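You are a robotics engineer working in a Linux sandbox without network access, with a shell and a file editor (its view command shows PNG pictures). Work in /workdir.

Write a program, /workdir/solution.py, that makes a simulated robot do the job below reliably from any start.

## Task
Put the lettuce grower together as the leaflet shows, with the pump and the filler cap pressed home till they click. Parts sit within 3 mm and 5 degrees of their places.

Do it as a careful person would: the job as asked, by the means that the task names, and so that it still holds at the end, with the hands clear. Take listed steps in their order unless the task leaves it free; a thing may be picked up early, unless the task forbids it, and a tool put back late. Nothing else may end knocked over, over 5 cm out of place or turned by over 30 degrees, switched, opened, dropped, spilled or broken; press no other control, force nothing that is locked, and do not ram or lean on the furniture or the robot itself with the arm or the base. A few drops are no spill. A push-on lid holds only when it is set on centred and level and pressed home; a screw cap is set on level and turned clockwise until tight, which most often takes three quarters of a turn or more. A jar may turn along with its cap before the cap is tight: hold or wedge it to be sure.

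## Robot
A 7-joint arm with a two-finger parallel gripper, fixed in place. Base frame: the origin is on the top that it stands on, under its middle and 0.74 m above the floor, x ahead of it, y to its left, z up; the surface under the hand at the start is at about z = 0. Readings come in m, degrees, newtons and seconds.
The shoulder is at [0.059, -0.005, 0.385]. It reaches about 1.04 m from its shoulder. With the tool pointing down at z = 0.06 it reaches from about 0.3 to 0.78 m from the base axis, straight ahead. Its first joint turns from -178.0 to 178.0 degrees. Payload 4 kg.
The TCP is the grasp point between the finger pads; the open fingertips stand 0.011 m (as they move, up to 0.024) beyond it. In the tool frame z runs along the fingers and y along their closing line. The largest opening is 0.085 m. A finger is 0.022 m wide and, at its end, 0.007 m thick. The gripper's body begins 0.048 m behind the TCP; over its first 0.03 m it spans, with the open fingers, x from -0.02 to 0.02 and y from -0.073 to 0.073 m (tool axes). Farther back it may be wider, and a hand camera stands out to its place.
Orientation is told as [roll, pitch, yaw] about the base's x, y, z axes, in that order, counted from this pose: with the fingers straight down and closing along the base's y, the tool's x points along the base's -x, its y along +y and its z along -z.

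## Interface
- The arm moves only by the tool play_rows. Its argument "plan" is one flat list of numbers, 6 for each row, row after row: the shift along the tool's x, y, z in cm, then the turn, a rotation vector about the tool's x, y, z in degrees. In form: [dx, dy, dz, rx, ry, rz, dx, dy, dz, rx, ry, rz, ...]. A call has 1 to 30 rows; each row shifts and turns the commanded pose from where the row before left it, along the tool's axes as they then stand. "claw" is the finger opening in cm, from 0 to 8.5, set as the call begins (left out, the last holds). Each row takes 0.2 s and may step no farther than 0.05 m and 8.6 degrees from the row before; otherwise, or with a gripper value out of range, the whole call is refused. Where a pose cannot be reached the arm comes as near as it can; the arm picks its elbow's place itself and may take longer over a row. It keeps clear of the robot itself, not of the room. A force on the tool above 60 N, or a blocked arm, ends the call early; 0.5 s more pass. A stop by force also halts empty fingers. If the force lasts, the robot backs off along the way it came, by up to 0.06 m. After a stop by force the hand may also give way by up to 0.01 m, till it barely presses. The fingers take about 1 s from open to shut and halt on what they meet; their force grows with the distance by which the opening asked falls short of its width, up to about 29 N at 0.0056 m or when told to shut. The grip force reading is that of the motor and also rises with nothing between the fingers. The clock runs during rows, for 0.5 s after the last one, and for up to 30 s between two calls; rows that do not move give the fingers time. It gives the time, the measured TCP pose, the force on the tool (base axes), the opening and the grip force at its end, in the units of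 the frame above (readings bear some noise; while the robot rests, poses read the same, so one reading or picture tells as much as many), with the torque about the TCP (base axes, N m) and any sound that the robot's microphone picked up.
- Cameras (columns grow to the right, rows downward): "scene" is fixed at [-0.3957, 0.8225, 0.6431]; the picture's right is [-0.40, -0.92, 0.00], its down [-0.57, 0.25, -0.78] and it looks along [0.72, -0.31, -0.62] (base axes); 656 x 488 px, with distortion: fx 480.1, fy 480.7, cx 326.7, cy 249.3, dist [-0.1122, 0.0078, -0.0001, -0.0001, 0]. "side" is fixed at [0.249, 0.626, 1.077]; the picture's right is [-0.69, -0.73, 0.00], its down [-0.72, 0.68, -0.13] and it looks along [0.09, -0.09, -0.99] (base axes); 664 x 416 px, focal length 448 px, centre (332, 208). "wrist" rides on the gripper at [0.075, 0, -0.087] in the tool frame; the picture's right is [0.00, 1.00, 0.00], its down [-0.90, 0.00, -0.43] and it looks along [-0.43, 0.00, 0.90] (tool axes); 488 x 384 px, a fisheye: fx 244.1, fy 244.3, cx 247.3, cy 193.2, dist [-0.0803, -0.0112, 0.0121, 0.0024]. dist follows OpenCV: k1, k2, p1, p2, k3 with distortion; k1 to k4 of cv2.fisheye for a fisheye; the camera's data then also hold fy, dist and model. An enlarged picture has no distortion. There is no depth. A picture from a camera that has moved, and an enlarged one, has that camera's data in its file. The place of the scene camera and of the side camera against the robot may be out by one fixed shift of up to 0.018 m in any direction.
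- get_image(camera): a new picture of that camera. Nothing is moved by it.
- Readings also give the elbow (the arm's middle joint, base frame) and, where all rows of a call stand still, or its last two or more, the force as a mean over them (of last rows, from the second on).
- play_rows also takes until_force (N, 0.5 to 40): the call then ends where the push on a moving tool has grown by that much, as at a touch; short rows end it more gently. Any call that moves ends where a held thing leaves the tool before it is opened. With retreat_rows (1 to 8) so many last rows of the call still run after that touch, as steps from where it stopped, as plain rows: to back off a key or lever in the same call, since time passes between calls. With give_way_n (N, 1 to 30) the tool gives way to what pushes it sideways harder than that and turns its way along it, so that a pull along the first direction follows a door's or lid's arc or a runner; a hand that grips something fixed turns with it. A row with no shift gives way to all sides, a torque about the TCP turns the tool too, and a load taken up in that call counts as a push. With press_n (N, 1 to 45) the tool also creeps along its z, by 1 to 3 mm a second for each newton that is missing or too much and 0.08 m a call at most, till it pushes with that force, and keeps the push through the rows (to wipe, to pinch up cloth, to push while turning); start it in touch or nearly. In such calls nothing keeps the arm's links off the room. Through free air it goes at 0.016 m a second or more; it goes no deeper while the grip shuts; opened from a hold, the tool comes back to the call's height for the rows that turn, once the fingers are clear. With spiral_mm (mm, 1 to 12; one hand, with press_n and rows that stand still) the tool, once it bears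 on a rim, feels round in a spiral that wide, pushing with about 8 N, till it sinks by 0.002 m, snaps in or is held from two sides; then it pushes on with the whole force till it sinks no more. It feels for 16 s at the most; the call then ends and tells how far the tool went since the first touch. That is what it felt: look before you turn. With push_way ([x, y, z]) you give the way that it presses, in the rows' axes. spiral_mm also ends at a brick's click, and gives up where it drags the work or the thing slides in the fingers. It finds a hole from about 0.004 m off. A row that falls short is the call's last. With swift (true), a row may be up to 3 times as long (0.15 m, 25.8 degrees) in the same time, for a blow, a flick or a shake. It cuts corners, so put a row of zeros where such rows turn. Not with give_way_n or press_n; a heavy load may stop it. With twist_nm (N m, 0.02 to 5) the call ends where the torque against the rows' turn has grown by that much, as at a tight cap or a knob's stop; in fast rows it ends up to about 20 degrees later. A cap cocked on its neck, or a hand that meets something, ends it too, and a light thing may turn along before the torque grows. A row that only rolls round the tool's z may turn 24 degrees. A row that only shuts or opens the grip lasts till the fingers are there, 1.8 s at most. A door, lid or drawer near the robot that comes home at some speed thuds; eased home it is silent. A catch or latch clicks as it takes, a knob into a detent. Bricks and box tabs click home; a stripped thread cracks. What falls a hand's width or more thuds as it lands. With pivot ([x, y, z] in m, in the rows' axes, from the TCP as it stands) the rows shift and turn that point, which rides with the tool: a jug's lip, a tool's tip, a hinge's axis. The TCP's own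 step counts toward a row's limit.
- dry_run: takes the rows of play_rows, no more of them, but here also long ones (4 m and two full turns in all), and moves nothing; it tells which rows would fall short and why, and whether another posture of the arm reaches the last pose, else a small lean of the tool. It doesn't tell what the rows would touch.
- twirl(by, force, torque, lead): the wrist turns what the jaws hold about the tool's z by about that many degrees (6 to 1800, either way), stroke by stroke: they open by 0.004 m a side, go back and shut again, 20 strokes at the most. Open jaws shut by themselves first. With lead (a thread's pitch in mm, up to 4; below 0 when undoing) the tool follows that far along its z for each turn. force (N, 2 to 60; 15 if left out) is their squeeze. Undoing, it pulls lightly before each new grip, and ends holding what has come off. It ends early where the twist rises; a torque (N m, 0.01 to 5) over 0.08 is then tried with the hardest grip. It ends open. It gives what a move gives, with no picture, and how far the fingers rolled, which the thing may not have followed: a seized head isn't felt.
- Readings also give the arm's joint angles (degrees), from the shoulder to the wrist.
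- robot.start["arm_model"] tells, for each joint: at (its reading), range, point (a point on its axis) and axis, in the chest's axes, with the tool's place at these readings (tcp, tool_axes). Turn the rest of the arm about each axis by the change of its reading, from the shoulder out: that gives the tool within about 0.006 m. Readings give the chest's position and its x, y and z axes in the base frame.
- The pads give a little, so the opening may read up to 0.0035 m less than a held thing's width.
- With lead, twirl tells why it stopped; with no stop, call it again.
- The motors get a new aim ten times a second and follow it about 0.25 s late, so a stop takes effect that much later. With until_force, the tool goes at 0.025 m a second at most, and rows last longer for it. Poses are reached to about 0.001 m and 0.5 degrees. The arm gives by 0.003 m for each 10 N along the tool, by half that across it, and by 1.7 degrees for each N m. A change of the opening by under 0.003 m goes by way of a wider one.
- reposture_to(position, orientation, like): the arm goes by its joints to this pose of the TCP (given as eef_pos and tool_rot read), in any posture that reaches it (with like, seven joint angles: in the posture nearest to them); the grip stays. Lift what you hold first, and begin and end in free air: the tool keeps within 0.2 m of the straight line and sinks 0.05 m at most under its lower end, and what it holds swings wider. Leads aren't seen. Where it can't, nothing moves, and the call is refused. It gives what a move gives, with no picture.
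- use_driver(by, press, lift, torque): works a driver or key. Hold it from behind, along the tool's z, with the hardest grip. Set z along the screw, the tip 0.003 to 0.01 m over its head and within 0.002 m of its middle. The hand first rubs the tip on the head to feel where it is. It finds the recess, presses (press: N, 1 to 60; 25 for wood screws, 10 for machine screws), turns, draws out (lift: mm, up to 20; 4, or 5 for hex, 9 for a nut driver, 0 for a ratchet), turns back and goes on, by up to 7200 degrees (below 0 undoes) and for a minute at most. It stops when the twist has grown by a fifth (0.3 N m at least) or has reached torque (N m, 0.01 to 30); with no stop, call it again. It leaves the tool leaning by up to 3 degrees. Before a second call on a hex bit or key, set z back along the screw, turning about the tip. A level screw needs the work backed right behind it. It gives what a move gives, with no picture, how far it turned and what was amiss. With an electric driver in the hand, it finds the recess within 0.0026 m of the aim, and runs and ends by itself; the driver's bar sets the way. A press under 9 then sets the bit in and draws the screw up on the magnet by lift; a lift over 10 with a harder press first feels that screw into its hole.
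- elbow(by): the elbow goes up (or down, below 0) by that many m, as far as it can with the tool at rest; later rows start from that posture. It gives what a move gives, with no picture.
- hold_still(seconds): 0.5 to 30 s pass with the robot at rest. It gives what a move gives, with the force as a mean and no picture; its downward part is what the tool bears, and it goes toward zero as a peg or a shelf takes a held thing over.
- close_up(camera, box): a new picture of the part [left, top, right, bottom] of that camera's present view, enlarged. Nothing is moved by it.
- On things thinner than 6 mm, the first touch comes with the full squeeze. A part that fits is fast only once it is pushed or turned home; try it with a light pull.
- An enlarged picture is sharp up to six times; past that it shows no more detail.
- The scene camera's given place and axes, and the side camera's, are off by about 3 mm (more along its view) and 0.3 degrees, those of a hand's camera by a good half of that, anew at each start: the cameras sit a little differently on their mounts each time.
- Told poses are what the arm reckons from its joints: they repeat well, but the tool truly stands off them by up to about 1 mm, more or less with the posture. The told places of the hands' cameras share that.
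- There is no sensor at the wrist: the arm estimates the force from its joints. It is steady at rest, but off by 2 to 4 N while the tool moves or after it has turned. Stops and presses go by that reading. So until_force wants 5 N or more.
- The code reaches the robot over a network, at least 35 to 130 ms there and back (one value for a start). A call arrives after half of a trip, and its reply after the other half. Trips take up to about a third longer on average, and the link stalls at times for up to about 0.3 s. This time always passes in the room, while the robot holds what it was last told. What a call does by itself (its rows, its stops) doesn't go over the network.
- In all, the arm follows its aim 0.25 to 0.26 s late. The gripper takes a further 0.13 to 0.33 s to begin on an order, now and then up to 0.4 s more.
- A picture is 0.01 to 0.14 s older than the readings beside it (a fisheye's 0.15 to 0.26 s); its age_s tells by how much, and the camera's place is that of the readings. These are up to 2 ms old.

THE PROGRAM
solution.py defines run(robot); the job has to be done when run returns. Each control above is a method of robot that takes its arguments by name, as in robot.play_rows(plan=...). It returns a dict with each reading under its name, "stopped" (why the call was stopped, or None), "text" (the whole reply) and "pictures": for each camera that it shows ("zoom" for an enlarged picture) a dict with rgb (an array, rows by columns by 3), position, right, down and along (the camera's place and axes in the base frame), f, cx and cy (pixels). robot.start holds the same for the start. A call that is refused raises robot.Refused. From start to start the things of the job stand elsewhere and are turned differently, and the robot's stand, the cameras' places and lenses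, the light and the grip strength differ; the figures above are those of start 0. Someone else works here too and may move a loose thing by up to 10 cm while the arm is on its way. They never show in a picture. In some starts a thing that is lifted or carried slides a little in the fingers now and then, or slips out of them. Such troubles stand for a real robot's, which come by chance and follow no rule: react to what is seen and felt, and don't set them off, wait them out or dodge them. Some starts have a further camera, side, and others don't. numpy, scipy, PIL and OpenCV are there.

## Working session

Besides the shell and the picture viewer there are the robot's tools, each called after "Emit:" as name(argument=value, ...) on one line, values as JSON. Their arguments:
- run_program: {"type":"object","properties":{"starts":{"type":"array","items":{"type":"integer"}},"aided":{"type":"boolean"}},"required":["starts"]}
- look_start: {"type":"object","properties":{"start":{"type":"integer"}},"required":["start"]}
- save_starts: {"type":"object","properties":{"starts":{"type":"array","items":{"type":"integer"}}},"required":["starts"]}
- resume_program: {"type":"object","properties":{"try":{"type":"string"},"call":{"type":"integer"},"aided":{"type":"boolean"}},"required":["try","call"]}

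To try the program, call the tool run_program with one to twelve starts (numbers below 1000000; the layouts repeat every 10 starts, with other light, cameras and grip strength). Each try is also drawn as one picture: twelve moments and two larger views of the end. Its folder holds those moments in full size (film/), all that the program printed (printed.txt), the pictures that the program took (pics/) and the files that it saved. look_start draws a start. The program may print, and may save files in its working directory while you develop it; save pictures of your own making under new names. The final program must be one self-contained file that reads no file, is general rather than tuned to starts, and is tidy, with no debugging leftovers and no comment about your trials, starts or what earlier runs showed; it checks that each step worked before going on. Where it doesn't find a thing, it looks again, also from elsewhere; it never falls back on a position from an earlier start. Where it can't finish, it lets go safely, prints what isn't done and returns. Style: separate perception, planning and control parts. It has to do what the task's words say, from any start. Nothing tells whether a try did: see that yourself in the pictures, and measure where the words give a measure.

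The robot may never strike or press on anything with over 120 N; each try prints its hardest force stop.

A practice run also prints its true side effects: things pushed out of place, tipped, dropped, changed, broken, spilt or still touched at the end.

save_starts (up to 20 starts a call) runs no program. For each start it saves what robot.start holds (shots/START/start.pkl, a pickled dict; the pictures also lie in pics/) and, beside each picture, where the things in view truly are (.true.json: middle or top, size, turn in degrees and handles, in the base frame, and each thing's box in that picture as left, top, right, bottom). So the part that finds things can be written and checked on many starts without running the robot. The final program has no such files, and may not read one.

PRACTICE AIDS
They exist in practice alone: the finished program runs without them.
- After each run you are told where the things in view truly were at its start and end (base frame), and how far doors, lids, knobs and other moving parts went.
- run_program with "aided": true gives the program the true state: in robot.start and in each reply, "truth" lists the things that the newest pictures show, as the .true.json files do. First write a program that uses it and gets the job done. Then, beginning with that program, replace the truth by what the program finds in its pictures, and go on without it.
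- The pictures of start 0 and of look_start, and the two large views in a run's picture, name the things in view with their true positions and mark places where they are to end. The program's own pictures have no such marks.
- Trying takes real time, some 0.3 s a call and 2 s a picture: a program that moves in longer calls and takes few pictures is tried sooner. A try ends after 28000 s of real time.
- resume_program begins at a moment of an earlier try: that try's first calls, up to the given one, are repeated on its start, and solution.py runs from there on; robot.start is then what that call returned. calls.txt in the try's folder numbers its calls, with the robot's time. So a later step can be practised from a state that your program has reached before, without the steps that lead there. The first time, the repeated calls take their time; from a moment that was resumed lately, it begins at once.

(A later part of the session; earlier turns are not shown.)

```bash
cd /workdir; sed -n 170,500p src/d_control.py
```

```text
                raise Mishap("the arm finds no way to change its posture")
            self.fly_to(stop, halfway, splits - 1)
            self.fly_to(goal, joints, splits - 1)
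        self.check_hold()

    def plan_trip(self, goal):
        arm = self.arm
        return next(trips(arm.kinematics, arm.joints, arm.aim, goal, self.body(),
                          self.world.obstacles()), None)

    def take(self, trip, **options):
        """Makes a trip; the part of its last descent that is among the things goes by feel."""
        if trip.station:
            self.fly_to(trip.station, trip.station_joints)
        *legs, (goal,) = trip.legs
        depth = min(CROSSING_HEIGHT - self.body().at(goal).lowest(), legs[-1][-1].p[2] - goal.p[2])
        if depth < 8:
            return self.follow(trip.legs, **options)
        self.follow([*legs, [goal.moved(depth * UP)]], **options)
        if not self.arm.feel_to(goal, force=12, step=5):
            self.lift_to(goal.p[2] + depth + 20)
            raise Blocked("something is in the way")
        self.arm.rest()

    def travel(self, goal):
        trip = self.plan_trip(goal)
        if trip is None:
            raise Mishap("there is no clear path")
        self.take(trip)


class Scout:
    """Takes the camera about and keeps what is known of the world up to date."""

    def __init__(self, arm, pilot, world):
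        self.arm, self.pilot, self.world = arm, pilot, world
        self.eye = Eye(arm)

    def look_at(self, target, turns, height=CRUISE_HEIGHT):
        """A picture of a spot from the first of the hand's turns at which it can get near."""
        for pull, turn in itertools.product((0, 60, 120, 200), turns):
            goal = viewpoint(target, azimuth(target) + turn, height)
            reach = np.clip(radius(goal.p), 250 + pull, 700 - pull)
            trip = self.pilot.plan_trip(Pose(goal.R, polar(azimuth(goal.p), reach, height)))
            if trip:
                self.pilot.take(trip)
                break
        view = self.eye.look()
        view.blockers += self.world.load(view.tool)
        return view

    def look_round(self, kind, pose):
        """Close pictures of a part from two sides."""
        middle = pose.apply(kind.middle)
        clearance = max(85, 0.9 * kind.size[0], 0.6 * kind.size[2])
        height = max(190, pose.apply(kind.points)[:, 2].max() + clearance)
        return [self.look_at(middle, turns, height) for turns in ((-60, -90, -30), (-180, -150, -210))]

    def tour(self, spots, height=CRUISE_HEIGHT):
        """Pictures of spots from high up."""
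        return [self.look_at(spot, (-150, -90), height) for spot in sorted(spots, key=azimuth)]

    def find_tank(self):
        """Looks about, farther and farther from where the hand is, till the tank shows."""
        ahead = azimuth(self.arm.tool.p)
        angles = sorted(range(-120, 121, 40), key=lambda angle: abs(wrap(angle - ahead)))
        for angle in (None, *angles):
            view = self.eye.look() if angle is None else self.look_at(polar(angle, 480, 0), (-90, 0), 430)
            found = search(TANK, [view], Area(Pose(p=view.camera.p), 520, 520))
            if found and found[0].good(0.45):
                overhead = self.look_at(found[0].pose.p, (-150, -90))
                sighting = locate_tank(found[0].pose, [overhead])
                note("overhead tank", sighting, [overhead], TANK.outlines)
                if sighting.good(0.3):
                    self.world.tank = self.world.first_tank = sighting.pose
                    return
        raise Mishap("the tank is nowhere to be seen")

    def calibrate(self):
        """Learns how the camera sits on the hand by seeing the tank from several sides."""
        centre = self.world.tank.apply(TANK.size[2] * UP)
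        views = [self.look_at(centre, [turn], 215) for turn in (-290, -210, -130, -50)]
        sighting = Sighting(self.world.tank)
        for reaches in ((12, 9), (9, 6), (6, 4), (4, 2.5), (2.5, 1.5, 1.5)):
            sighting = fit(TANK.outlines, sighting.pose, views, reaches=reaches, mount_play=MOUNT_PLAY)
            self.eye.mount += sighting.mount        # the views share it, so the next pass uses it
        note("calibrate", replace(sighting, mount=0 * sighting.mount), views, TANK.outlines)
        if not sighting.good(0.5) or locate_tank(sighting.pose, views).pose.apart(sighting.pose)[1] > 90:
            self.eye.mount[:] = 0
            raise Mishap("the tank does not show as it did from afar")
        self.world.tank = self.world.first_tank = sighting.pose

    def recognise(self, views):
        """Lists the parts that stand on the board."""
        world = self.world
        world.parts = []
        for kind in (DECK, HOOD, CAP, PUMP, BASKET, POD, DOME, POST):
            found = [sighting for sighting in search(kind, views, world.board(margin=40), others=STAND)
                     if plausible(kind, sighting, views, world.obstacles(), 0.25)]
            for sighting in found[:KIT[kind]]:
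                note("survey " + kind.name, sighting, views, kind.outlines)
                world.parts.append(Part(kind, sighting.pose))

    def survey(self):
        """Finds the tank and the parts, roughly at first and again once the camera is known."""
        self.find_tank()
        views = self.tour(self.world.on_board(BOARD_SIGHTS))
        self.recognise(views)
        self.calibrate()
        self.recognise(views)
        self.world.surveyed = True

    def close_looks(self, part):
        """A picture from here; for the standing post also one from the side and two of its top."""
        views = [self.eye.look()]
        if part.kind is POST and POST.stands(part.pose):
            here, top = self.arm.aim, part.pose.apply(circle(18, POST.size[2]))
            views.append(self.eye.zoom(views[0], top))
            self.pilot.follow([[sidestep(here, 85)]])
            views.append(self.eye.look())
            views.append(self.eye.zoom(views[2], top))
            self.pilot.follow([[here]])
        return views

    def refind(self, part):
        """Updates a loose part's pose from close by; tells how far it was off."""
        kind, others, views = part.kind, self.world.solids(part), self.close_looks(part)
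        if is_hidden(kind, part.pose, views[0], others):
            return 0.0
        sighting = locate(kind, part.pose, views, others=others)
        note("refind " + kind.name, sighting, views, kind.outlines_at(part.pose))
        stayed = sighting.good(0.55) and kind.shift(part.pose, sighting.pose) < 4
        if not stayed and not plausible(kind, sighting, views, NO_BOXES, 0.38):
            area = Area(Pose(p=part.pose.p), 160, 160)
            found = [s for s in search(kind, views, area, others=others)
                     if plausible(kind, s, views, others, 0.6) and part.pose.tilt < 1]
            if not found:
                raise Mishap(f"the {kind.name} is not where it was")
            sighting = min(found, key=lambda s: s.pose.apart(part.pose)[0])
            note("moved " + kind.name, sighting, views, kind.outlines)
        before, part.pose = part.pose, sighting.pose
        return kind.shift(before, part.pose)

    def between_fingers(self, part):
        """Whether the part is still where the fingers are about to close."""
        kind, views, others = part.kind, [self.eye.look()], self.world.solids(part)
        if is_hidden(kind, part.pose, views[0], others):
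            return True
        if kind is POST:
            sighting = fit(POST.outlines, part.pose, views, play=(0, 1, 0, 0, 0, 0))
            note("between post", sighting, views, POST.outlines)
            return sighting.good(0.5)
        sighting = locate(kind, part.pose, views, others=others)
        note("between " + kind.name, sighting, views, kind.outlines_at(part.pose))
        if not sighting.good(0.38) or kind.shift(sighting.pose, part.pose) > 3.5:
            return False
        if views[0].tool.tilt > 150:
            part.pose = sighting.pose
        return True

    def refind_tank(self, views=(), least=0.0):
        """Updates the tank's pose from its rim or, once that is covered, from the deck.

        A poor view is trusted only with a shift of more than least; a blocked one changes nothing.
        """
        world = self.world
        deck = next(iter(world.fitted(DECK)), None)
        kind, pose = (DECK, deck.pose) if deck else (TANK, world.tank)
        others = NO_BOXES
        for part in world.fitted():
            if part is not deck:
                others += part.kind.solid.at(part.pose)
        if views:
            others += world.load(views[0].tool)
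        outlines = DECK.outlines if deck else TANK.outlines[:3]
        sighting = fit(outlines, pose, views, play=(2, 2, 0, 0, 0, 1), others=others)
        note("base " + kind.name, sighting, views, outlines, others)
        if views and sighting.seen < 0.15:
            return
        if not sighting.good(0.45):
            beside = pose.apply((0, -130 if world.held else 0, kind.size[2]))
            views = [self.look_at(beside, turns) for turns in ((-60, -90), (-150, -180))]
            found = [locate(kind, pose, views), *search(kind, views, Area(pose, 260, 200), pose.p[2])]
            sighting = max((s for s in found if s.pose.apart(pose)[1] < 90), key=lambda s: s.support)
            note("moved base " + kind.name, sighting, views, outlines)
            if not sighting.good(0.3):
                raise Mishap("the tank is not where it was")
        elif kind.shift(sighting.pose, pose) < least:
            return
        world.move_tank(sighting.pose @ pose.inverse() @ world.tank)

    def refind_socket(self, view):
        """Corrects the tank's pose by the post's socket, since the deck has play on the tank."""
        world = self.world
        rim = world.tank.apply(SOCKET.points)
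        zoom = self.eye.zoom(view, rim)
        sighting = fit([SOCKET], world.tank, [zoom], (3, 3, 0, 0, 0, 0), Pose(p=rim.mean(0)),
                       world.load(view.tool), reaches=(2.5, 1.5, 1, 1))
        note("socket tank", sighting, [zoom], [SOCKET], world.load(view.tool), was=world.tank)
        if sighting.good(0.5):
            world.move_tank(sighting.pose)

    def check_in_hand(self, view):
        """Updates the held part's pose in the fingers."""
        kind = self.world.held.kind
        pose = view.tool @ self.world.in_hand
        rough = locate_in_hand(kind, pose, [view], wide=True)
        note("rough " + kind.name, rough, [view], kind.outlines, was=pose)
        if kind in (DECK, HOOD):
            views = [view]
        elif kind is POST:
            views = [self.eye.zoom(view, rough.pose.apply(oblong(25, 25, 1, 0))), view]
        else:
            views = [self.eye.zoom(view, rough.pose.apply(kind.outlines[-1].points))]
        pads = Pose.level(*view.tool.p, view.tool.yaw)
        firm = fit(kind.outlines, pose, views, play=(3 * (kind is POST), 1, 0, 0.3, 0, 0.3), frame=pads)
        note("firm " + kind.name, firm, views, kind.outlines, was=pose)
        slid = max((locate_in_hand(kind, start, views, wide=False) for start in (pose, rough.pose)),
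                   key=lambda sighting: sighting.weight)
        note("held " + kind.name, slid, views, kind.outlines, was=pose)
        sighting = slid if kind in (DECK, HOOD) or slid.support > firm.support + 0.12 else firm
        if sighting.support > 0.4:
            self.world.in_hand = view.tool.inverse() @ sighting.pose

    def check_seat(self, part, step, from_here=False):
        """Whether a part sits in its seat; if not, it counts as loose where it shows, or as lost."""
        kind, world = part.kind, self.world
        part.pose, part.step = world.seat_of(step), None
        if from_here:
            views = self.close_looks(part)
        else:
            views = self.look_round(kind, part.pose)
            if kind is not DECK:
                self.refind_tank(views)
        seat = as_it_settles(kind, world.seat_of(step))
        others = world.solids(part) if kind is POST else NO_BOXES
        sighting = locate_in_seat(kind, seat, views, others)
        note("verify " + kind.name, sighting, views, kind.outlines, others, was=seat)
        if not from_here and not (kind.clicks and self.arm.clicked):     # a catch holds it level
            free = locate_freely(kind, seat, views, others)
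            note("free " + kind.name, free, views, kind.outlines, others, was=seat)
            sighting = free if free.support > sighting.support + 0.1 else sighting
        shows = (sighting.support > 0.42 and (from_here or sighting.firmness > 0.21)
                 and colour_share(kind, sighting.pose, views) > 0.3)
        if kind is DECK and kind.shift(seat, sighting.pose) < 12:     # it may have nudged the tank
            seat = Pose.level(*sighting.pose.p[:2], seat.p[2], sighting.pose.yaw)
        if shows and is_seated(kind, seat, sighting.pose):
            if kind is DECK:
                world.move_tank(seat @ step.seat.inverse())
            part.pose, part.step = sighting.pose if kind is POST else seat, step
        elif from_here:
            return self.check_seat(part, step)
        elif shows:
            part.pose = sighting.pose
        else:
            world.lose(part)
        return part.step is step

    def examine(self, kind, patch, pose):
        """Looks closely for a part near a pose; gives a sighting that bears it out, or None."""
        views, solids = self.look_round(kind, pose), STAND + self.world.solids()
        sighting = locate_post(pose, views, solids) if kind is POST else identify(kind, patch, views, solids)
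        note("found " + kind.name, sighting, views, kind.outlines_at(sighting.pose), solids)
        if not plausible(kind, sighting, views, NO_BOXES, 0.4) or self.world.knows(kind, sighting.pose):
            return None
        if kind.mouth and not kind.has_heading(sighting.pose):
            zoom = self.eye.zoom(views[-1], sighting.pose.apply(kind.points))
            sighting.pose = way_up(kind, sighting.pose, zoom)
        return keep_ends(kind, sighting, self.world.lost_pose, views, solids)

    def take_stock(self, views):
        """Sees whether the small parts near where one was lost have been pushed or knocked over."""
        world = self.world
        for part in [part for part in world.parts if not part.step and not part.kind.period]:
            if any(np.linalg.norm(part.pose.p - spot) < 130 for spot in world.trail):
                sighting = locate(part.kind, part.pose, views, span=14, others=world.solids(part))
                note("stock " + part.kind.name, sighting, views, part.kind.outlines_at(part.pose))
                if sighting.good(0.45):
                    part.pose = sighting.pose
                elif sighting.seen > 0.4:
                    world.parts.remove(part)

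    def hunt_post(self):
        """Looks for the post, from higher than it can stand, till pictures from all sides agree."""
        world, views = self.world, []
        for spots in ([*world.trail, *world.on_board(BOARD_SIGHTS)], world.on_board(TABLE_SIGHTS)):
            views += self.tour(spots, CRUISE_HEIGHT + 45)
            for guess in find_post(views, world.floors(), world.obstacles())[:2]:
                note("guess post", guess, views, POST.outlines)
                nearer = self.look_round(POST, guess.pose)
                sighting = locate_post(guess.pose, nearer + views, world.obstacles())
                note("found post", sighting, nearer + views, POST.outlines)
                if sighting.good(0.6):
                    return world.parts.append(Part(POST, sighting.pose))

    def hunt(self, kind):
        """Looks for a missing part, however it lies: where it was lost, then farther and farther."""
        world, tried = self.world, []
        if kind is POST:
            return self.hunt_post()
        for spots in filter(len, (world.trail, world.on_board(BOARD_SIGHTS), world.on_board(TABLE_SIGHTS))):
            views, sightings = self.tour(spots), []
            if spots is world.trail:
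                self.take_stock(views)
            guesses = [(patch, guess) for patch, guess
                       in fallen_patches(kind, views, world.floors(), STAND + world.solids(), world.trail)
                       if all(patch.apart(other)[0] > 20 for other in tried)
                       and not world.knows(kind, guess.pose)]
            for patch, guess in guesses[:3]:
                if all(sighting.support < 0.65 for sighting in sightings):
                    note("guess " + kind.name, guess, views, kind.outlines_at(guess.pose))
                    tried.append(patch)
                    sightings += filter(None, [self.examine(kind, patch, guess.pose)])
            if sightings:
                best = max(sightings, key=lambda sighting: sighting.support)
                return world.parts.append(Part(kind, best.pose))

    def confirm(self, part):
        """Sees how a part that was set down has come to rest."""
        kind, pose = part.kind, part.pose
        self.world.lose(part)
        patch = Pose.level(*pose.apply(kind.middle)[:2], kind.lowest(pose), pose.yaw)
        sighting = self.examine(kind, patch, pose)
        if sighting is None:
            raise Mishap(f"the {kind.name} has not stayed where it was set down")
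        part.pose = sighting.pose
        self.world.parts.append(part)


class Job:
    """Puts the grower together, part by part, checking each step."""
```

```bash
cd /workdir; sed -n 500,810p src/d_control.py
```

```text
    """Puts the grower together, part by part, checking each step."""

    def __init__(self, robot):
        self.arm, self.world = Arm(robot), World()
        self.pilot = Pilot(self.arm, self.world)
        self.scout = Scout(self.arm, self.pilot, self.world)

    # ---- taking and leaving parts ---------------------------------------------

    def plan(self, part, seat, world):
        """Plans how to take a part; of the fallen post, either end may become the top."""
        arm = self.arm
        for _ in range(2):
            plan = plan_fetch(arm.kinematics, world, part, seat, arm.joints, arm.aim, arm.width)
            if plan or part.kind is not POST or POST.stands(part.pose):
                return plan
            part.pose = POST.flipped(part.pose)

    def reach_for(self, part, seat):
        """Brings the open fingers round a part, looking again on the way in case it has moved."""
        arm, doubted = self.arm, False
        for _ in range(5):
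            plan = self.plan(part, seat, self.world)
            if plan is None:
                return None
            handling, trip = plan
            self.pilot.take(trip, width=handling.grip.opening)
            hover = arm.aim
            shift = self.scout.refind(part)
            if shift < 15:
                goal = part.pose @ handling.grip.pose
                arm.settle(goal.at_height(hover.p[2]))
                if not arm.feel_to(goal, force=9, step=5) and arm.tool.p[2] < goal.p[2] + 4:
                    arm.follow([[arm.tool.moved(1.5 * UP)]])
                arm.rest()
                if arm.tool.p[2] < goal.p[2] + 6 and (doubted and shift < 2
                                                      or self.scout.between_fingers(part)):
                    return handling
                note("descent", arm.reply["stopped"])
                self.pilot.lift_to(hover.p[2])
            doubted = shift < 15
        raise Mishap(f"the fingers cannot get round the {part.kind.name}")

    def take_hold(self, part, grip):
        arm, world = self.arm, self.world
        arm.set_fingers(0)
        if not -10 < arm.width - grip.width < 2.2:
            arm.set_fingers(grip.opening)
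            self.pilot.lift_to(arm.tool.p[2] + hover_height(part.kind))
            raise Mishap(f"the fingers have not closed on the {part.kind.name}")
        world.held, world.in_hand = part, in_fingers(arm.tool.inverse() @ part.pose, grip)
        if part.kind is POST and POST.stands(part.pose):
            self.draw_out()

    def draw_out(self):
        """Eases the post up out of its holder, turning the hand a little where it binds."""
        arm, start = self.arm, self.arm.aim
        for turn in (0, 0, 2, -2, 4, -4, 6, -6):
            turned = start.nudged(self.world.held.pose, (0, 0, 0, 0, 0, turn))
            arm.follow([[turned.at_height(arm.tool.p[2])]], step=2)
            arm.feel_to(turned.moved((POST.entry + 5) * UP), force=7, step=4)
            self.pilot.check_hold()
            note("draw", f"{turn} {arm.tool.p[2] - start.p[2]:.1f} {arm.reply['contact_force']}")
            if arm.tool.p[2] > start.p[2] + POST.entry - 3:
                return
        raise Mishap("the post sticks in its holder")

    def let_go(self, pose):
        part, self.world.held = self.world.held, None
        part.pose = pose
        self.arm.set_fingers(self.arm.width + RELEASE)
        self.pilot.follow([[self.arm.aim.moved(hover_height(part.kind) * UP)]])

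    def set_down(self, pose):
        """Lowers the held part till it touches down at about this pose, and lets it go."""
        arm, kind = self.arm, self.world.held.kind
        goal = pose @ self.world.in_hand.inverse()
        self.pilot.travel(goal.moved(aiming_height(kind) * UP))
        if arm.feel_to(goal.moved(8 * UP), force=7, step=4):
            arm.feel_to(goal.moved(-10 * UP), force=6, step=1.5)
        self.pilot.check_hold()
        note("set down", f"{arm.tool.p[2] - goal.p[2]:.1f} {arm.reply['contact_force']}")
        self.let_go(pose)

    def clear_way(self, part, seat):
        """Stands a loose neighbour that hems in a part or its seat somewhere else."""
        others = self.world.in_the_way(part, seat)
        for other in others if self.plan(part, seat, self.world.without(others)) else ():
            handling = self.reach_for(other, None)
            if handling:
                self.take_hold(other, handling.grip)
                return self.set_down(handling.rest)
        raise Mishap(f"no grip on the {part.kind.name} is free and within reach")

    def fetch(self, part, step):
        """Takes a part so that it can be fitted, first standing it up or freeing it if need be."""
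        seat = self.world.seat_of(step)
        for _ in range(8):
            handling = self.reach_for(part, seat)
            if handling is None:
                self.clear_way(part, seat)
                continue
            self.take_hold(part, handling.grip)
            if handling.fits:
                return handling
            self.set_down(handling.rest)
            self.scout.confirm(part)
        raise Mishap(f"the {part.kind.name} cannot be taken the right way up")

    # ---- fitting parts ----------------------------------------------------------

    def line_up(self, step, yaw):
        """Brings the held part over its seat; gives the tool's pose at which it will be home."""
        kind, world, lift = step.kind, self.world, aiming_height(step.kind) * UP

        def home():
            return seated_tool(kind, world.seat_of(step), world.in_hand.inverse(), yaw)

        for _ in range(4):
            if kind is DECK:
                self.pilot.travel(home().moved(lift + world.tank.R @ (0, -125, 0)))
                self.scout.refind_tank([self.scout.eye.look()], least=5)
            self.pilot.travel(home().moved(lift))
            view = self.scout.eye.look()
            self.scout.check_in_hand(view)
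            if kind is not DECK:
                self.scout.refind_tank([view], least=0 if world.fitted(DECK) else 3.5)
            if kind is POST:
                self.scout.refind_socket(view)
            distance, angle = self.arm.aim.apart(home().moved(lift))
            if distance < 8 and angle < 3:
                return home()
        raise Mishap(f"the {kind.name} cannot be lined up")

    def lower_into(self, kind, goal, search):
        """Lowers the held part to its seat, feeling for it if asked; tells how proud it stands."""
        arm = self.arm
        arm.settle(goal.moved((kind.entry + 12) * UP))
        self.pilot.check_hold()
        arm.feel_to(goal.moved(-6 * UP), force=13 if kind.clicks else 7)
        if search and abs(arm.tool.p[2] - goal.p[2] - kind.entry) < 5:
            self.pilot.check_hold()
            arm.feel_round()
            note("spiral", arm.reply["text"][-300:])
            arm.feel_to(arm.tool.at_height(goal.p[2] - 6), force=7)
        self.pilot.check_hold()
        return arm.tool.p[2] - goal.p[2]

    def insert(self, step, yaw):
        """Lines the held part up and lowers it till it is home.

        A spiral would turn the long post in the fingers, so it is aimed anew instead:
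        the touch on the rim tells how high it is held, and later tries are a little aside.
        """
        kind, arm, world = step.kind, self.arm, self.world
        for attempt, aside in enumerate((0, 0, 2, -2, 4, -4)):
            try:
                goal = self.line_up(step, yaw)
            except Blocked:
                self.scout.refind_tank()
                continue
            if kind is POST:
                goal = goal.moved(aside * world.tank.R[:, 0])
            proud = self.lower_into(kind, goal, search=attempt and kind is not POST)
            note("insert", f"proud {proud:.1f} F {arm.reply['contact_force']} click {arm.clicked}")
            if -4.5 < proud < (25 if kind is POST else 3.5) or kind.clicks and arm.clicked:
                return
            if kind is POST and proud > kind.entry - 8:
                world.in_hand = world.in_hand @ Pose(p=(kind.entry - 1 - proud) * UP)
            self.pilot.lift_to(goal.p[2] + aiming_height(kind))
        raise Mishap(f"the {kind.name} does not go into its place")

    def straighten_post(self, step):
        """Shifts the held hood along the tank till the post under it, which has play, is upright."""
        along = self.world.tank.R[:, 0]
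        offset = ((self.world.tank @ step.seat).p - (self.arm.tool @ self.world.in_hand).p) @ along
        self.arm.follow([[self.arm.aim.moved(np.clip(offset, -3, 3) * along)]], step=1)

    def press_home(self, part, seat, force):
        """Presses on a part's top with the shut fingers."""
        arm = self.arm
        top = seat.apply(part.kind.points[:, 2].max() * UP)
        goal = Pose(hand_axes(self.world.tank.yaw + 180), top + fingertip(10) * UP)
        arm.set_fingers(0)
        self.pilot.travel(goal.moved(35 * UP))
        arm.feel_to(goal.moved(-(3 + 0.4 * force) * UP), force=force)
        note("press", f"{arm.tool.p[2] - goal.p[2]:.1f} {arm.reply['contact_force']} {arm.clicked}")
        self.pilot.lift_to(goal.p[2] + 60)
        arm.set_fingers(60)

    def finish_seating(self, part, step):
        """Presses a part that has not clicked, or the post where it stands proud."""
        seat = self.world.seat_of(step)
        if part.step and part.kind.clicks and not self.arm.clicked:
            for force in (25, 40):
                if not self.arm.clicked:
                    self.press_home(part, seat, force)
            self.scout.check_seat(part, step)
        elif part.kind is POST and part in self.world.loose(POST) and part.pose.tilt < 4:
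            self.press_home(part, part.pose, 15)
            self.scout.check_seat(part, step)
        part.clicked = self.arm.clicked

    def do_step(self, step):
        kind, world = step.kind, self.world
        if world.missing(kind):
            self.scout.hunt(kind)
        if not world.loose(kind):
            raise Mishap(f"no loose {kind.name} is to be seen")
        part = world.next_part(kind)
        self.arm.clicked = False
        if kind is DECK:
            self.scout.refind_tank(self.scout.look_round(TANK, world.tank))
        try:
            handling = self.fetch(part, step)
        except Mishap:
            if not world.held and part in world.parts:
                world.lose(part)
            raise
        self.insert(step, handling.place.yaw)
        if kind is HOOD:
            self.straighten_post(step)
        self.let_go(world.seat_of(step))
        self.scout.check_seat(part, step, from_here=True)
        self.finish_seating(part, step)
        if not part.step:
            raise Mishap(f"the {kind.name} does not sit in its place")

    # ---- the job as a whole -----------------------------------------------------

    def after_slip(self):
        """Sees where a part that has left the fingers is, and whether it has knocked a dome off."""
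        world, part, spot = self.world, self.world.held, self.arm.tool.p
        step = world.open_steps()[0]
        world.held = None
        world.lose(part, spot)
        self.arm.set_fingers(5)
        self.pilot.lift_to(spot[2] + 40)
        self.pilot.rise()
        self.arm.set_fingers(MAX_OPENING)
        if part.kind is step.kind and np.linalg.norm((world.seat_of(step).p - spot)[:2]) < 60:
            found = Part(part.kind, part.pose)
            world.parts.append(found)
            self.scout.check_seat(found, step)
            self.finish_seating(found, step)
        if world.missing(part.kind):
            self.scout.hunt(part.kind)
        for dome in () if world.missing(POST) else world.fitted(DOME):
            self.scout.check_seat(dome, dome.step)

    def empty_hand(self):
        """Sets down whatever a step that went wrong has left in the fingers."""
        arm, world = self.arm, self.world
        arm.rest()
        if self.pilot.has_lost_hold():
            return self.after_slip()
        grip, lift = world.in_hand.inverse(), aiming_height(world.held.kind) * UP
        places = (pose for pose in parking_places(world, arm.aim, arm.width)
                  if self.pilot.plan_trip((pose @ grip).moved(lift)))
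        self.set_down(next(places, world.held.pose))

    def advance(self):
        """Does what is next."""
        if self.world.held:
            return self.empty_hand()
        self.pilot.shun_mast()
        if not self.world.surveyed:
            self.scout.survey()
        else:
            self.do_step(self.world.open_steps()[0])

    def withdraw(self):
        """Leaves anything still held on what is under it, and takes the hand clear."""
        arm = self.arm
        try:
            if self.world.held:
                arm.feel_to(arm.aim.at_height(0), force=6, step=4)
                self.let_go(arm.tool @ self.world.in_hand)
            self.pilot.rise()
        except (Mishap, arm.robot.Refused) as mishap:
            print("The hand is not clear:", mishap)

    def report(self):
        steps = self.world.open_steps()
        if steps:
            print("Not fitted:", ", ".join(step.kind.name for step in steps))
        for part in self.world.fitted():
            if part.kind.clicks and not part.clicked:
                print(f"The {part.kind.name} is in its place, but no click was heard.")
        if not steps:
            print("The grower is put together.")

    def run(self):
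        failures = {}
        while self.world.open_steps() and max(failures.values(), default=0) < 7:
            step = self.world.open_steps()[0]
            try:
                self.advance()
            except Exception as mishap:     # a refused call or a degenerate fit is a setback too
                note("mishap", str(mishap))
                print(f"Setback with the {step.kind.name}: {mishap}")
                failures[step] = failures.get(step, 0) + 1
                self.arm.aim = self.arm.tool
        self.withdraw()
        self.report()


def run(robot):
    Job(robot).run()
```

```bash
cd /workdir; sed -n 215,595p src/b_perception.py
```

```text
    """Every combination of six ranges, each given as (limit, step) or as 0."""
    ranges = [np.arange(-(a[0] // a[1]), a[0] // a[1] + 1) * a[1] if a else [0.0] for a in axes]
    return np.array(list(itertools.product(*ranges)), float)


def sweep(outlines, pose, views, twists, frame=None, others=NO_BOXES, depth=2.0):
    """The contrast across the outlines, from 0 to 1, for each candidate twist of a pose."""
    frame = frame or pose
    turns = frame.R @ rotation(twists[:, 3:])
    origins = frame.apply(twists[:, :3])[:, None]
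    score, count = np.zeros(len(twists)), 1
    for view, outline in itertools.product(views, outlines):
        spots, normals, _ = silhouette(outline, pose, view, others)
        if len(spots) < 3:
            continue
        spots, normals = spots[::2], normals[::2]
        inner, outer = (
            view.sample(view.log, frame.inverse().apply(spots + way * normals)
                        @ turns.transpose(0, 2, 1) + origins) for way in (-depth, depth))
        score += np.tanh(edge_strength(inner - outer, outline.cue) / 0.25).sum(1)
        count += len(spots)
    return score / count


def level_frame(kind, pose):
    return Pose.level(*pose.apply(kind.middle), pose.yaw)


def locate(kind, pose, views, span=10, turn=8, others=NO_BOXES):
    """Finds a part that has been shifted on its level by a few mm and degrees from a pose."""
    outlines, frame, turns = kind.outlines_at(pose), level_frame(kind, pose), kind.has_heading(pose)
    twists = twist_grid((span, 2), (span, 2), 0, 0, 0, turns and (turn, 1.5))
    best = twists[sweep(outlines[:5], pose, views, twists, frame, others).argmax()]
    return fit(outlines, pose.nudged(frame, best), views, (10, 10, 0, 0, 0, 10 * turns),
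               frame.moved(frame.R @ best[:3]), others)


def locate_tank(pose, views):
    """Finds the tank near a pose or turned round, which only its socket and pump seat tell apart."""
    sightings = [locate(TANK, pose @ Pose.level(0, 0, 0, flip), views) for flip in (0, 180)]
    return max(sightings, key=lambda sighting: fit(TANK.outlines[2:], sighting.pose, views,
                                                   play=(2, 2, 0, 0, 0, 1)).support)


def locate_freely(kind, pose, views, others=NO_BOXES):
    """Finds a part near a pose that may also be raised or tilted; it takes views from two sides."""
    outlines, spins = kind.outlines_at(pose), bool(kind.period)
    for step in (4.0, 2.0):
        shift, turn = (3 * step, step), (2 * step * 60 / max(20, kind.size[0], kind.size[2] / 2), 0)
        turn = (turn[0], turn[0] / 2)
        for twists in (twist_grid(shift, shift, shift, 0, 0, 0),
                       twist_grid(0, 0, (step, step), turn, turn, spins and turn)):
            frame = pose @ Pose(p=kind.middle)
            score = sweep(outlines[:5], pose, views, twists, frame, others, depth=step * 0.75)
            pose = pose.nudged(frame, twists[(score - 0.001 * np.abs(twists).sum(1)).argmax()])
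    return fit(outlines, pose, views, (5, 5, 5, 5, 5, 5 * spins), pose @ Pose(p=kind.middle), others)


def locate_in_seat(kind, seat, views, others):
    """Finds a part that is within a few mm and degrees of its seat."""
    return fit(kind.outlines, seat, views, (3, 3, 3, 2, 2, 2 * bool(kind.period)), others=others)


def is_seated(kind, seat, pose):
    """Whether a fitted pose is at the seat, as nearly as the camera can tell."""
    top = kind.size[2] * UP
    shift = pose.apply(top) - seat.apply(top)
    tilt = np.degrees(np.arccos(min(1.0, pose.R[:, 2] @ seat.R[:, 2])))
    sunk = 6 if kind is PUMP else 3.3       # the dark pump merges with its shadow and so seems low
    return np.hypot(*shift[:2]) < 4.5 and -sunk < shift[2] < 3.3 and tilt < (3 if kind.period else 5)


def locate_in_hand(kind, pose, views, wide):
    """Finds a held part, which may have slid or turned between the pads."""
    pads = views[0].tool @ Pose(p=(0, 0, fingertip(views[0].width) - 8))
    if wide:
        far = 30 if kind.period else 12
        twists = twist_grid((far, 2), 0, (far, 2), 0, (10, 2.5), 0)
        score = sweep(kind.outlines[:5], pose, views, twists, pads, depth=1.5)
        pose = pose.nudged(pads, twists[(score - 0.003 * np.linalg.norm(twists, axis=1)).argmax()])
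    return fit(kind.outlines, pose, views, play=(3, 1, 3, 0.5, 3, 0.5), frame=pads)


def colour_map(view, colour):
    """How well each pixel matches the colour of a kind of part, from 0 to 1."""
    red, green, blue = np.moveaxis(np.log(view.rgb + 4), -1, 0)
    u, v, light = green - red, blue - red, (red + green) / 2
    wood = (np.abs(u + 0.27) < 0.15) & (v < -0.5) & (light > 3.5)
    light = light - (np.median(light[wood]) if wood.any() else 4.8)
    plain = ramp(v, -0.58, -0.42) * ramp(u, 0.18, 0.08) * ramp(v, 0.2, 0.08)
    if colour == "blue":
        return ramp(v, -0.05, 0.2) * ramp(u - v, 0.1, -0.05)
    if colour == "green":
        return ramp(u, 0.0, 0.2) * ramp(u - v, 0.3, 0.6)
    if colour == "brown":
        return ramp(light, -0.3, -0.7) * ramp(u, -0.12, -0.25)
    if colour == "grey":
        return plain * ramp(light, 0.3, -0.1)
    return plain * ramp(light, -0.9, -0.4)


@dataclass
class Area:
    """A rectangle of the table to search in."""
    frame: Pose
    half_x: float
    half_y: float

    def covers(self, point):
        return (np.abs(self.frame.inverse().apply(point)[:2]) < (self.half_x, self.half_y)).all()


class Map:
    """A grid of cells over an area, on a level plane."""

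    def __init__(self, area, z, cell):
        self.cell = cell
        x, y = np.meshgrid(*[np.arange(-half, half + cell / 2, cell)
                             for half in (area.half_x, area.half_y)])
        self.points = area.frame.at_height(z).apply(np.stack([x, y, 0 * x], -1))

    def seen_in(self, view, others=NO_BOXES):
        """Which cells a picture shows, and not from too flat an angle."""
        seen = unit(view.camera.p - self.points)[..., 2] > 0.5
        seen[seen] = view.sees(self.points[seen], others)
        return seen

    def peaks(self, score, spacing, count, least):
        size = 2 * int(spacing / self.cell) + 1
        tops = (score >= cv2.dilate(score, np.ones((size, size), np.uint8))) & (score > least)
        cells = np.argwhere(tops)
        return [tuple(cell) for cell in cells[np.argsort(-score[tops])[:count]]]


def patch_kernel(half, cell, yaw):
    """A pattern that answers to a colour within a disc or an oblong, but not around it."""
    reach = int((np.linalg.norm(half) + 25) / cell)
    x, y = np.meshgrid(*[np.arange(-reach, reach + 1) * cell] * 2)
    if half[0] != half[1]:
        c, s = np.cos(np.radians(yaw)), np.sin(np.radians(yaw))
        outside = np.maximum(np.abs(c * x + s * y) - half[0], np.abs(c * y - s * x) - half[1])
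    else:
        outside = np.hypot(x, y) - half[0]
    body, border = outside < 0, (outside > 5) & (outside < 20)
    return (body / body.sum() - border / border.sum()).astype(np.float32)


def colour_patches(kind, views, area, z, others):
    """Level poses on a plane at which a patch has a part's colour and footprint."""
    plane, half = Map(area, z, cell=4), kind.size[:2]
    seen = [plane.seen_in(view, others) for view in views]
    match = sum(view.match(kind.colour, plane.points) * mask
                for view, mask in zip(views, seen)) / np.maximum(sum(seen), 1)
    yaws = np.arange(0, 180, 6) if kind.period else [0]
    scores = np.stack([cv2.filter2D(match.astype(np.float32), -1, patch_kernel(half, 4, yaw))
                       for yaw in yaws])
    turns = area.frame.yaw + np.array(yaws)[scores.argmax(0)]
    return [Pose.level(*plane.points[cell], turns[cell])
            for cell in plane.peaks(scores.max(0), half[1], 3 * KIT[kind] + 3, least=0.15)]


def coloured_candidates(kind, views, area, foot, others):
    """Rough poses at which a part may stand, by its colour."""
    z = foot + kind.size[2] * (1 if kind.period or kind is DOME else 0.6)
    return [patch.at_height(foot) @ Pose.level(0, 0, 0, flip)
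            for patch in colour_patches(kind, views, area, z, others)
            for flip in ((0, 180) if kind.period else (0,))]


def bar_score(views, feet, axes, others):
    """How well the pictures show two edges a post's width apart along each axis from a foot."""
    points = feet[:, None] + np.linspace(0.1, 0.95, 8)[:, None] * POST.size[2] * axes[:, None]
    total, count = 0, 4
    for view in views:
        sideways = unit(np.cross(points - view.camera.p, axes[:, None]))
        edges = [edge_strength(view.sample(view.log, points + (offset - 3) * sideways)
                               - view.sample(view.log, points + (offset + 3) * sideways), ANY_EDGE)
                 for offset in (-10.5, 10.5)]
        seen = view.sees(points, others)
        total, count = total + (np.tanh(np.minimum(*edges) / 0.15) * seen).sum(1), count + seen.sum(1)
    return total / count


def upright_bar_candidates(kind, views, area, foot, others):
    """Rough poses at which the post may stand."""
    plane = Map(area, foot, cell=4)
    score = np.concatenate([bar_score(views, feet, UP[None], others)
                            for feet in np.array_split(plane.points.reshape(-1, 3), 12)])
    score = score.reshape(plane.points.shape[:2]).astype(np.float32)
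    poses = [Pose.level(*plane.points[cell], yaw)
             for cell in plane.peaks(score, 20, 8, least=0.25) for yaw in (0, 45, 90, 135)]
    # Its sides hardly tell how far off it is, so the best poses are also slid till its top fits.
    return poses + [locate(kind, pose, views, span=44, turn=0, others=others).pose for pose in poses[:8]]


def shifted(image, step):
    return cv2.warpAffine(image, np.hstack([np.eye(2), step[:, None]]), image.shape[1::-1])


def bar_lines(view, area, others):
    """Level poses on the board along whose x axes a picture shows a bar, or a bar in front of them."""
    plane = Map(area, BOARD_TOP, cell=3)
    picture = cv2.GaussianBlur(view.sample(view.log, plane.points), (0, 0), 0.7)
    slopes = np.stack([cv2.Sobel(picture, -1, *order, scale=0.25) for order in ((1, 0), (0, 1))], -1)
    bare = cv2.erode(plane.seen_in(view, others).astype(np.float32), np.ones((5, 5)))
    yaws, scores = np.arange(0, 180, 4), []
    for yaw in yaws:
        along, across = rotation(yaw * UP)[:2, :2].T.astype(np.float32)
        edges = bare * np.tanh((edge_strength(slopes @ across, ANY_EDGE)
                                - 2 * edge_strength(slopes @ along, ANY_EDGE)).clip(0) / 0.06)
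        for step in (1, 3, 9):
            edges = (shifted(edges, -step * along) + edges + shifted(edges, step * along)) / 3
        scores.append(np.max([np.minimum(shifted(edges, half * across), shifted(edges, -half * across))
                              for half in (3, 4, 5, 6)], axis=0))
    turns = area.frame.yaw + yaws[np.argmax(scores, 0)]
    return [Pose.level(*plane.points[cell], turns[cell])
            for cell in plane.peaks(np.max(scores, 0), 60, 4, least=0.3)]


def slanting_bar_candidates(views, area, others):
    """Rough poses at which the post may lie or lean, the likeliest first."""
    slides, angles = (grid.reshape(-1, 1) for grid in np.meshgrid(
        np.arange(-200, 201, 10), np.radians(np.arange(0, 180.1, 2.5))))
    found = []
    for view in views:
        for line in bar_lines(view, area, others):
            way, sight = line.R[:, 0], view.camera.p - line.p
            rise = unit(sight - sight @ way * way)
            feet = line.p + slides * way + 7 * rise / rise[2]
            axes = np.cos(angles) * way + np.sin(angles) * rise
            score = bar_score(views, feet, axes, others)
            axis, foot = axes[score.argmax()], feet[score.argmax()]
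            found.append((score.max(), Pose(tipped(bearing(axis), np.degrees(np.arccos(axis[2]))), foot)))
    return [pose for _, pose in sorted(found, key=lambda entry: -entry[0])]


def colour_share(kind, pose, views):
    """How much of the part's inside has its colour."""
    if kind.colour == "metal":
        return 1.0
    inside = pose.apply(kind.swatch)
    shares = [view.match(kind.colour, inside[None])[0][view.sees(inside)]
              for view in views]
    shares = np.concatenate(shares)
    return shares.mean() if len(shares) else 0.0


def is_hidden(kind, pose, view, others):
    """Whether other things stand between the camera and much of a part."""
    return others.hide(view.camera.p, pose.apply(kind.points)).mean() > 0.4


def plausible(kind, sighting, views, solids, support):
    """Whether a sighting shows well, has the part's colour and is not inside something else."""
    return (sighting.good(support) and kind.solid.at(sighting.pose).gap(solids) > -8
            and (sighting.support > 0.75 or colour_share(kind, sighting.pose, views) > 0.3))


def search(kind, views, area, foot=BOARD_TOP, others=NO_BOXES):
    """Every sighting of a standing part of this kind in an area, best first."""
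    candidates = upright_bar_candidates if kind.colour == "metal" else coloured_candidates
    sightings = [locate(kind, pose, views, turn=22 if kind is POST else 6, others=others)
                 for pose in candidates(kind, views, area, foot, others)]
    kept = []
    for sighting in sorted(sightings, key=lambda s: -s.weight * colour_share(kind, s.pose, views)):
        if all(sighting.pose.apart(k.pose)[0] > 1.5 * kind.size[1] for k in kept):
            kept.append(sighting)
    return kept


def locate_post(pose, views, others):
    """Finds the post near a pose; where it does not stand, any of its sides may be up."""
    if pose.tilt < 1:
        return locate(POST, pose, views, others=others)
    spins = [rotation(spin * UP) for spin in (0, 90)]
    best = max((locate_freely(POST, pose @ Pose(spin), views, others) for spin in spins),
               key=lambda sighting: sighting.weight)
    level, middle = tipped(bearing(best.pose.R[:, 2]), 90), best.pose.apply(POST.middle)
    flat = max((locate(POST, POST.resting(level @ spin, np.append(middle[:2], BOARD_TOP)), views,
                       others=others) for spin in spins), key=lambda sighting: sighting.weight)
    return flat if abs(best.pose.tilt - 90) < 6 and flat.weight > best.weight - 0.15 else best


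def find_post(views, floors, others):
    """Sightings of the post standing on a floor, lying or leaning, the best first."""
    found = [sighting for floor in floors[:-1]
             for sighting in search(POST, views, floor, floor.frame.p[2], others)[:1]]
    strip = replace(floors[-2], half_x=floors[-1].half_x)
    found += [locate_post(pose, views, others)
              for pose in slanting_bar_candidates(views, strip, others)[:6] if pose.tilt > 5]
    return sorted((sighting for sighting in found if plausible(POST, sighting, views, others, 0.4)),
                  key=lambda sighting: -sighting.weight)


def resting_axes(kind, heading):
    """The ways in which a part may rest on a level; a long one runs along the heading."""
    if kind.period:
        return [tipped(heading + turn + flip, 0) for turn in (-3, 0, 3) for flip in (0, 180)]
    return [tipped(0, 0), tipped(0, 180), *(tipped(turn, kind.lying) for turn in range(0, 360, 15))]


def leaning_axes(kind, heading):
    """The ways in which a part may lean on something."""
    if kind.period:
        tips = [tilt * rotation(way * UP)[0] for tilt in (8, 16, 25) for way in range(0, 360, 45)]
        rolls = [(roll, 0, 0) for roll in (-55, -45, -35, 35, 45, 55)]
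        return [axes @ rotation(turn) for axes in resting_axes(kind, heading)[2:4] for turn in tips + rolls]
    return [tipped(turn, tilt) for tilt in range(15, 180, 15)
            for turn in np.linspace(0, 360, int(19 * np.sin(np.radians(tilt))) + 2)[1:]]


def best_placed(kind, poses, shifts, views, others, count):
    """Those few of the poses that match the pictures best, each at its best shift."""
    scored = []
    for pose in poses:
        frame = Pose(p=pose.apply(kind.middle))
        score = sweep(kind.outlines_at(pose)[:5], pose, views, shifts, frame, others, depth=3)
        scored.append((score.max(), pose.nudged(frame, shifts[score.argmax()])))
    return [pose for _, pose in sorted(scored, key=lambda entry: -entry[0])[:count]]


def merit(kind, sighting, views):
    """How likely a sighting is to be the part; only a long one can hang down over the table's edge."""
    possible = kind.lowest(sighting.pose) > (-50 if kind.period else -4)
    return (sighting.support * ramp(sighting.seen, 0, 0.45) * possible
            + 0.3 * colour_share(kind, sighting.pose, views))


def find_resting(kind, patch, views, others):
    """The best sighting of a part that rests, any way up, on the level of a pose and near it."""
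    poses = [kind.resting(axes, patch.p) for axes in resting_axes(kind, patch.yaw)]
    poses = best_placed(kind, poses, twist_grid((21, 3), (21, 3), 0, 0, 0, 0), views, others, 5)
    return max((locate(kind, pose, views, span=4, others=others) for pose in poses),
               key=lambda sighting: merit(kind, sighting, views))


def find_leaning(kind, patch, views, others):
    """The best sighting of a part that leans, at any height, near a pose."""
    poses = [Pose(axes, patch.p - axes @ kind.middle) for axes in leaning_axes(kind, patch.yaw)]
    shifts = twist_grid((20, 5), (20, 5), (30, 6), 0, 0, 0)
    poses = best_placed(kind, [pose.moved(30 * UP) for pose in poses], shifts, views, others, 5)
    return max((locate_freely(kind, pose, views, others) for pose in poses),
               key=lambda sighting: merit(kind, sighting, views))


def fallen_patches(kind, views, floors, solids, trail):
    """Level poses at which a part may have fallen, each with a sighting, the likeliest first."""
    found = []
    for number, floor in enumerate(floors):
        z = floor.frame.p[2]
        for patch in colour_patches(kind, views, floor, z + min(kind.size), solids):
            if not any(higher.covers(patch.p) for higher in floors[:number]):
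                sighting = find_resting(kind, patch.at_height(z), views, solids)
                distance = min((np.linalg.norm(patch.p - spot) for spot in trail), default=0)
                found.append((distance / 800 - merit(kind, sighting, views), patch.at_height(z), sighting))
    return [entry[1:] for entry in sorted(found, key=lambda entry: entry[0])]


def identify(kind, patch, views, solids):
    """How a part lies or leans near a pose on a floor, from close pictures from two sides."""
    resting = find_resting(kind, patch, views, solids)
    if resting.support > 0.8:
        return resting
    leaning = find_leaning(kind, patch, views, solids)
    return leaning if merit(kind, leaning, views) > merit(kind, resting, views) + 0.15 else resting


def keep_ends(kind, sighting, before, views, others):
    """A lying part's ends may look alike; they are taken not to have swapped since an earlier pose."""
    if not (kind.lies(before) and kind.lies(sighting.pose)) or sighting.pose.R[:, 2] @ before.R[:, 2] > -0.7:
        return sighting
    flipped = locate(kind, kind.flipped(sighting.pose), views, span=4, others=others)
    return flipped if flipped.support > sighting.support - 0.2 else sighting


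def way_up(kind, pose, view):
    """Settles which way up a hollow part stands, by whether the inner edge of its mouth shows."""
    upright, inverted = sorted((pose, kind.flipped(pose)), key=lambda either: either.tilt)
    mouth = fit([kind.mouth], inverted, [view], play=(1, 1, 0, 0, 0, 0))
    note("mouth " + kind.name, mouth, [view], [kind.mouth])
    return inverted if mouth.support > 0.55 else upright
```

```bash
cd /workdir; cat dev/x8.py; cat dev/x3.py; cat dev/t_rank.py; cat dev/shim.py; cat dev/resume.py; ls runs | tail -20
```

```text
# experiment: tip small parts out of a tilted hand, then recover them till they are held ready to fit
TIPPED = [DOME, DOME, DOME]
def experiment(job):
    w, arm, pilot, scout = job.world, job.arm, job.pilot, job.scout
    rng = np.random.default_rng(int(np.asarray(arm.robot.start['pictures']['wrist']['rgb']).sum()) + SEED)
    scout.survey()
    def truly(kind, p):
        T = arm.robot.get_image(camera='wrist').get('truth') or []
        T = [t for t in T if t['name'].endswith(kind.name)]
        t = min(T, key=lambda t: np.linalg.norm(np.array(t['centre']) * 1000 - p), default=None)
        return t and t['tilt']
    for kind in TIPPED:
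        step = next(s for s in w.steps if s.kind is kind)
        part = rng.choice(w.loose(kind)); job.fetch(part, step)
        for _ in range(40):
            spot = w.free_spots(part)[rng.integers(2)]
            goal = Pose(hand_axes(azimuth(spot) + 180 * rng.integers(2) + rng.uniform(-60, 60), -rng.uniform(45, 75)), spot + rng.uniform(80, 130) * UP)
            trip = pilot.plan_trip(goal)
            if trip: break
        pilot.take(trip); arm.set_fingers(arm.width + 20); arm.rest(); arm.set_fingers(0)
        others = list(w.parts); n0 = len(REC['calls']); log = []
        for attempt in range(7):
            try:
                if w.held: job.empty_hand()
                if w.missing(kind): scout.hunt(kind)
                part = next((p for p in w.loose(kind) if p not in others), None) or part
                if part not in w.parts: raise Mishap('not found')
                log.append(f'tilt {part.pose.tilt:.0f}')
                try: job.fetch(part, step)
                except Mishap:
                    if not w.held and part in w.parts: w.lose(part)
                    raise
                log.append(f'HELD true tilt {truly(kind, arm.tool.p)}'); job.empty_hand(); break
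            except Mishap as m:
                note('mishap', str(m)); log.append(str(m)); arm.aim = arm.tool
        print(kind.name, n0, len(REC['calls']) - n0, 'calls', log)
        if not log[-1].startswith('HELD'): break
    job.withdraw()
SEED = 1

# experiment: drop parts in mid-carry
DROPS = [DECK]
def experiment(job):
    rec = job.arm.robot; w = job.world
    rng = np.random.default_rng(int(np.asarray(rec.start['pictures']['wrist']['rgb']).sum()) + SEED)
    todo = [w.steps[rng.choice([i for i, s in enumerate(w.steps) if s.kind is k])] for k in DROPS]
    play = rec.play_rows
    def play_rows(plan, **kw):
        n = len(plan) // 6; steps = w.open_steps()
        if w.held and steps and steps[0] in todo and n > 7 and not kw:
            todo.remove(steps[0]); k = int(rng.integers(2, n - 1))
            play(plan=plan[:6 * k])
            play(plan=plan[6 * k:6 * min(n, k + 4)], claw=min(8.5, job.arm.width / 10 + 0.6))
            r = dict(play(plan=[0] * 6, claw=0)); r['stopped'] = 'the held thing left the tool'
            rec.get_image(camera='scene'); note('dropped', f'{w.held.kind.name} row {k}/{n}')
            return r
        return play(plan=plan, **kw)
    rec.play_rows = play_rows
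    if LAST: w.steps[:] = w.steps[:LAST]
    job.run()
SEED = 5; LAST = 2
from lib import *
r=Rec(sys.argv[1]); seen=set()
for n in r.notes:
    if n['tag']=='guess dome' and n['call']<int(sys.argv[2]):
        key=tuple(v[0] for v in n['views'])
        if key in seen: continue
        seen.add(key); w=world_of(n); V=r.views(n)
        T=[t for t in n['truth'] if 'dome' in t['name'] and t['tilt']>10]; print(n['call'],len(V),'views; true',[(t['centre'],t['tilt']) for t in T])
        for patch,g in fallen_patches(DOME,V,w.floors(),STAND+w.solids(),[]):
            if not w.knows(DOME,g.pose): print('    ',patch.p.round(),fmt(g),f't{g.pose.tilt:.0f} merit {merit(DOME,g,V):.2f}')


# ---- development shim ----
import sys, pickle, traceback, time as _time
REC = dict(calls=[], notes=[])
_STATE = dict(truth={}, job=None)


class _Recorder:
    def __init__(self, robot):
        self._r = robot; self.start = robot.start; self.Refused = robot.Refused
        REC['start'] = self._slim(robot.start)

    def _slim(self, r):
        r = dict(r)
        if 'pictures' in r:
            r['pictures'] = {k: {**p, 'rgb': cv2.imencode('.png', np.ascontiguousarray(p['rgb']), [cv2.IMWRITE_PNG_COMPRESSION, 1])[1]} for k, p in r['pictures'].items()}
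        return r

    def __getattr__(self, name):
        def call(**kw):
            r = getattr(self._r, name)(**kw)
            for p in (r.get('pictures') or {}).values(): p['call'] = len(REC['calls'])
            if r.get('truth') and r.get('pictures'): _STATE['truth'] = r['truth']
            REC['calls'].append((name, kw, self._slim(r)))
            if r.get('heard') or (r.get('stopped') and 'until_force' not in kw):
                note('event', f"{name} heard={r.get('heard')} stopped={str(r.get('stopped'))[:120]} w={r.get('width')} at={r.get('eef_pos')}")
            return r
        return call


def _snapshot(job):
    P = lambda p: p and (p.R.copy(), p.p.copy()); w = job.world
    return dict(tank=P(w.tank), first=P(w.first_tank), parts=[(p.kind.name, P(p.pose), p.step and w.steps.index(p.step), p is w.held) for p in w.parts],
                in_hand=P(w.in_hand), aim=P(job.arm.aim), mount=job.scout.eye.mount.copy())


def _restore(job, snap):
    P = lambda p: p and Pose(*p); w = job.world
    kinds = {k.name: k for k in KIT}
    w.tank, w.first_tank = P(snap['tank']), P(snap['first'])
    w.parts = [Part(kinds[n], P(a), None if s is None else w.steps[s]) for n, a, s, h in snap['parts']]
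    w.held = next((p for p, s in zip(w.parts, snap['parts']) if s[3]), None)
    w.in_hand = P(snap['in_hand']); job.scout.eye.mount[:] = snap['mount']


def note(tag, s=None, views=(), outlines=None, others=NO_BOXES, was=None):
    d = dict(tag=tag, call=len(REC['calls']), truth=_STATE['truth'])
    if isinstance(s, Sighting):
        box = lambda b: (b.R, b.centre, b.half)
        d.update(pose=(s.pose.R, s.pose.p), q=(s.support, s.firmness, s.seen), mount=_STATE['job'].scout.eye.mount.copy(), dmount=s.mount,
                 views=[(v.picture.get('call'), v.tool.R, v.tool.p) for v in views], outlines=[(o.cue, o.points) for o in outlines], others=box(others),
                 was=None if was is None else (was.R, was.p))
    else:
        d['text'] = str(s)
    d['snap'] = _snapshot(_STATE['job'])
    REC['notes'].append(d)
    if tag == 'mishap':
        print(len(REC['calls']), end=' ')
        if not isinstance(sys.exc_info()[1], Mishap): print(traceback.format_exc()[-700:])
        _STATE['job'].arm.robot.get_image(camera='scene')
        _STATE['job'].arm.robot.get_image(camera='wrist')


def run(robot):
    job = _STATE['job'] = Job(_Recorder(robot))
    try:
        globals().get('experiment', Job.run)(job)
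    except Exception:
        print(traceback.format_exc()[-900:])
    finally:
        REC['end'] = robot.get_image(camera='scene').get('truth')
        pickle.dump(REC, open('rec.pkl', 'wb'))

# resume helper: restores the world from the recorded try whose readings match robot.start
def resume(job):
    import glob
    start = job.arm.robot.start
    if start['time_s'] < 1: return
    for run in RESUMED:
        d = pickle.load(open(glob.glob(f'/workdir/runs/{run}*/rec.pkl')[0], 'rb'))
        for n in d['notes']:
            q = [c[2] for c in d['calls'][:n['call']] if 'eef_pos' in c[2]]
            if q and n['tag'].startswith(RESUME_TAG) and np.allclose(q[-1]['joint angles'], start['joint angles'], atol=0.25):
                _restore(job, n['snap']); w = job.world; w.surveyed = True
                for p in w.parts: p.clicked = True
                print('resumed', run, n['call']); return
    raise RuntimeError('no snapshot')
RESUMED = ['048_start69', '048_start65', '048_start70']; RESUME_TAG = ('refind',)
065_start41143
065_start42144
065_start43145
065_start44146
065_start45147
065_start46148
065_start47149
065_start48150
065_start49151
065_start50152
065_start51153
065_start52154
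067_start30127
067_start41143
067_start44146
067_start49151
068_start12
068_start21
068_start30127
068_start5
```

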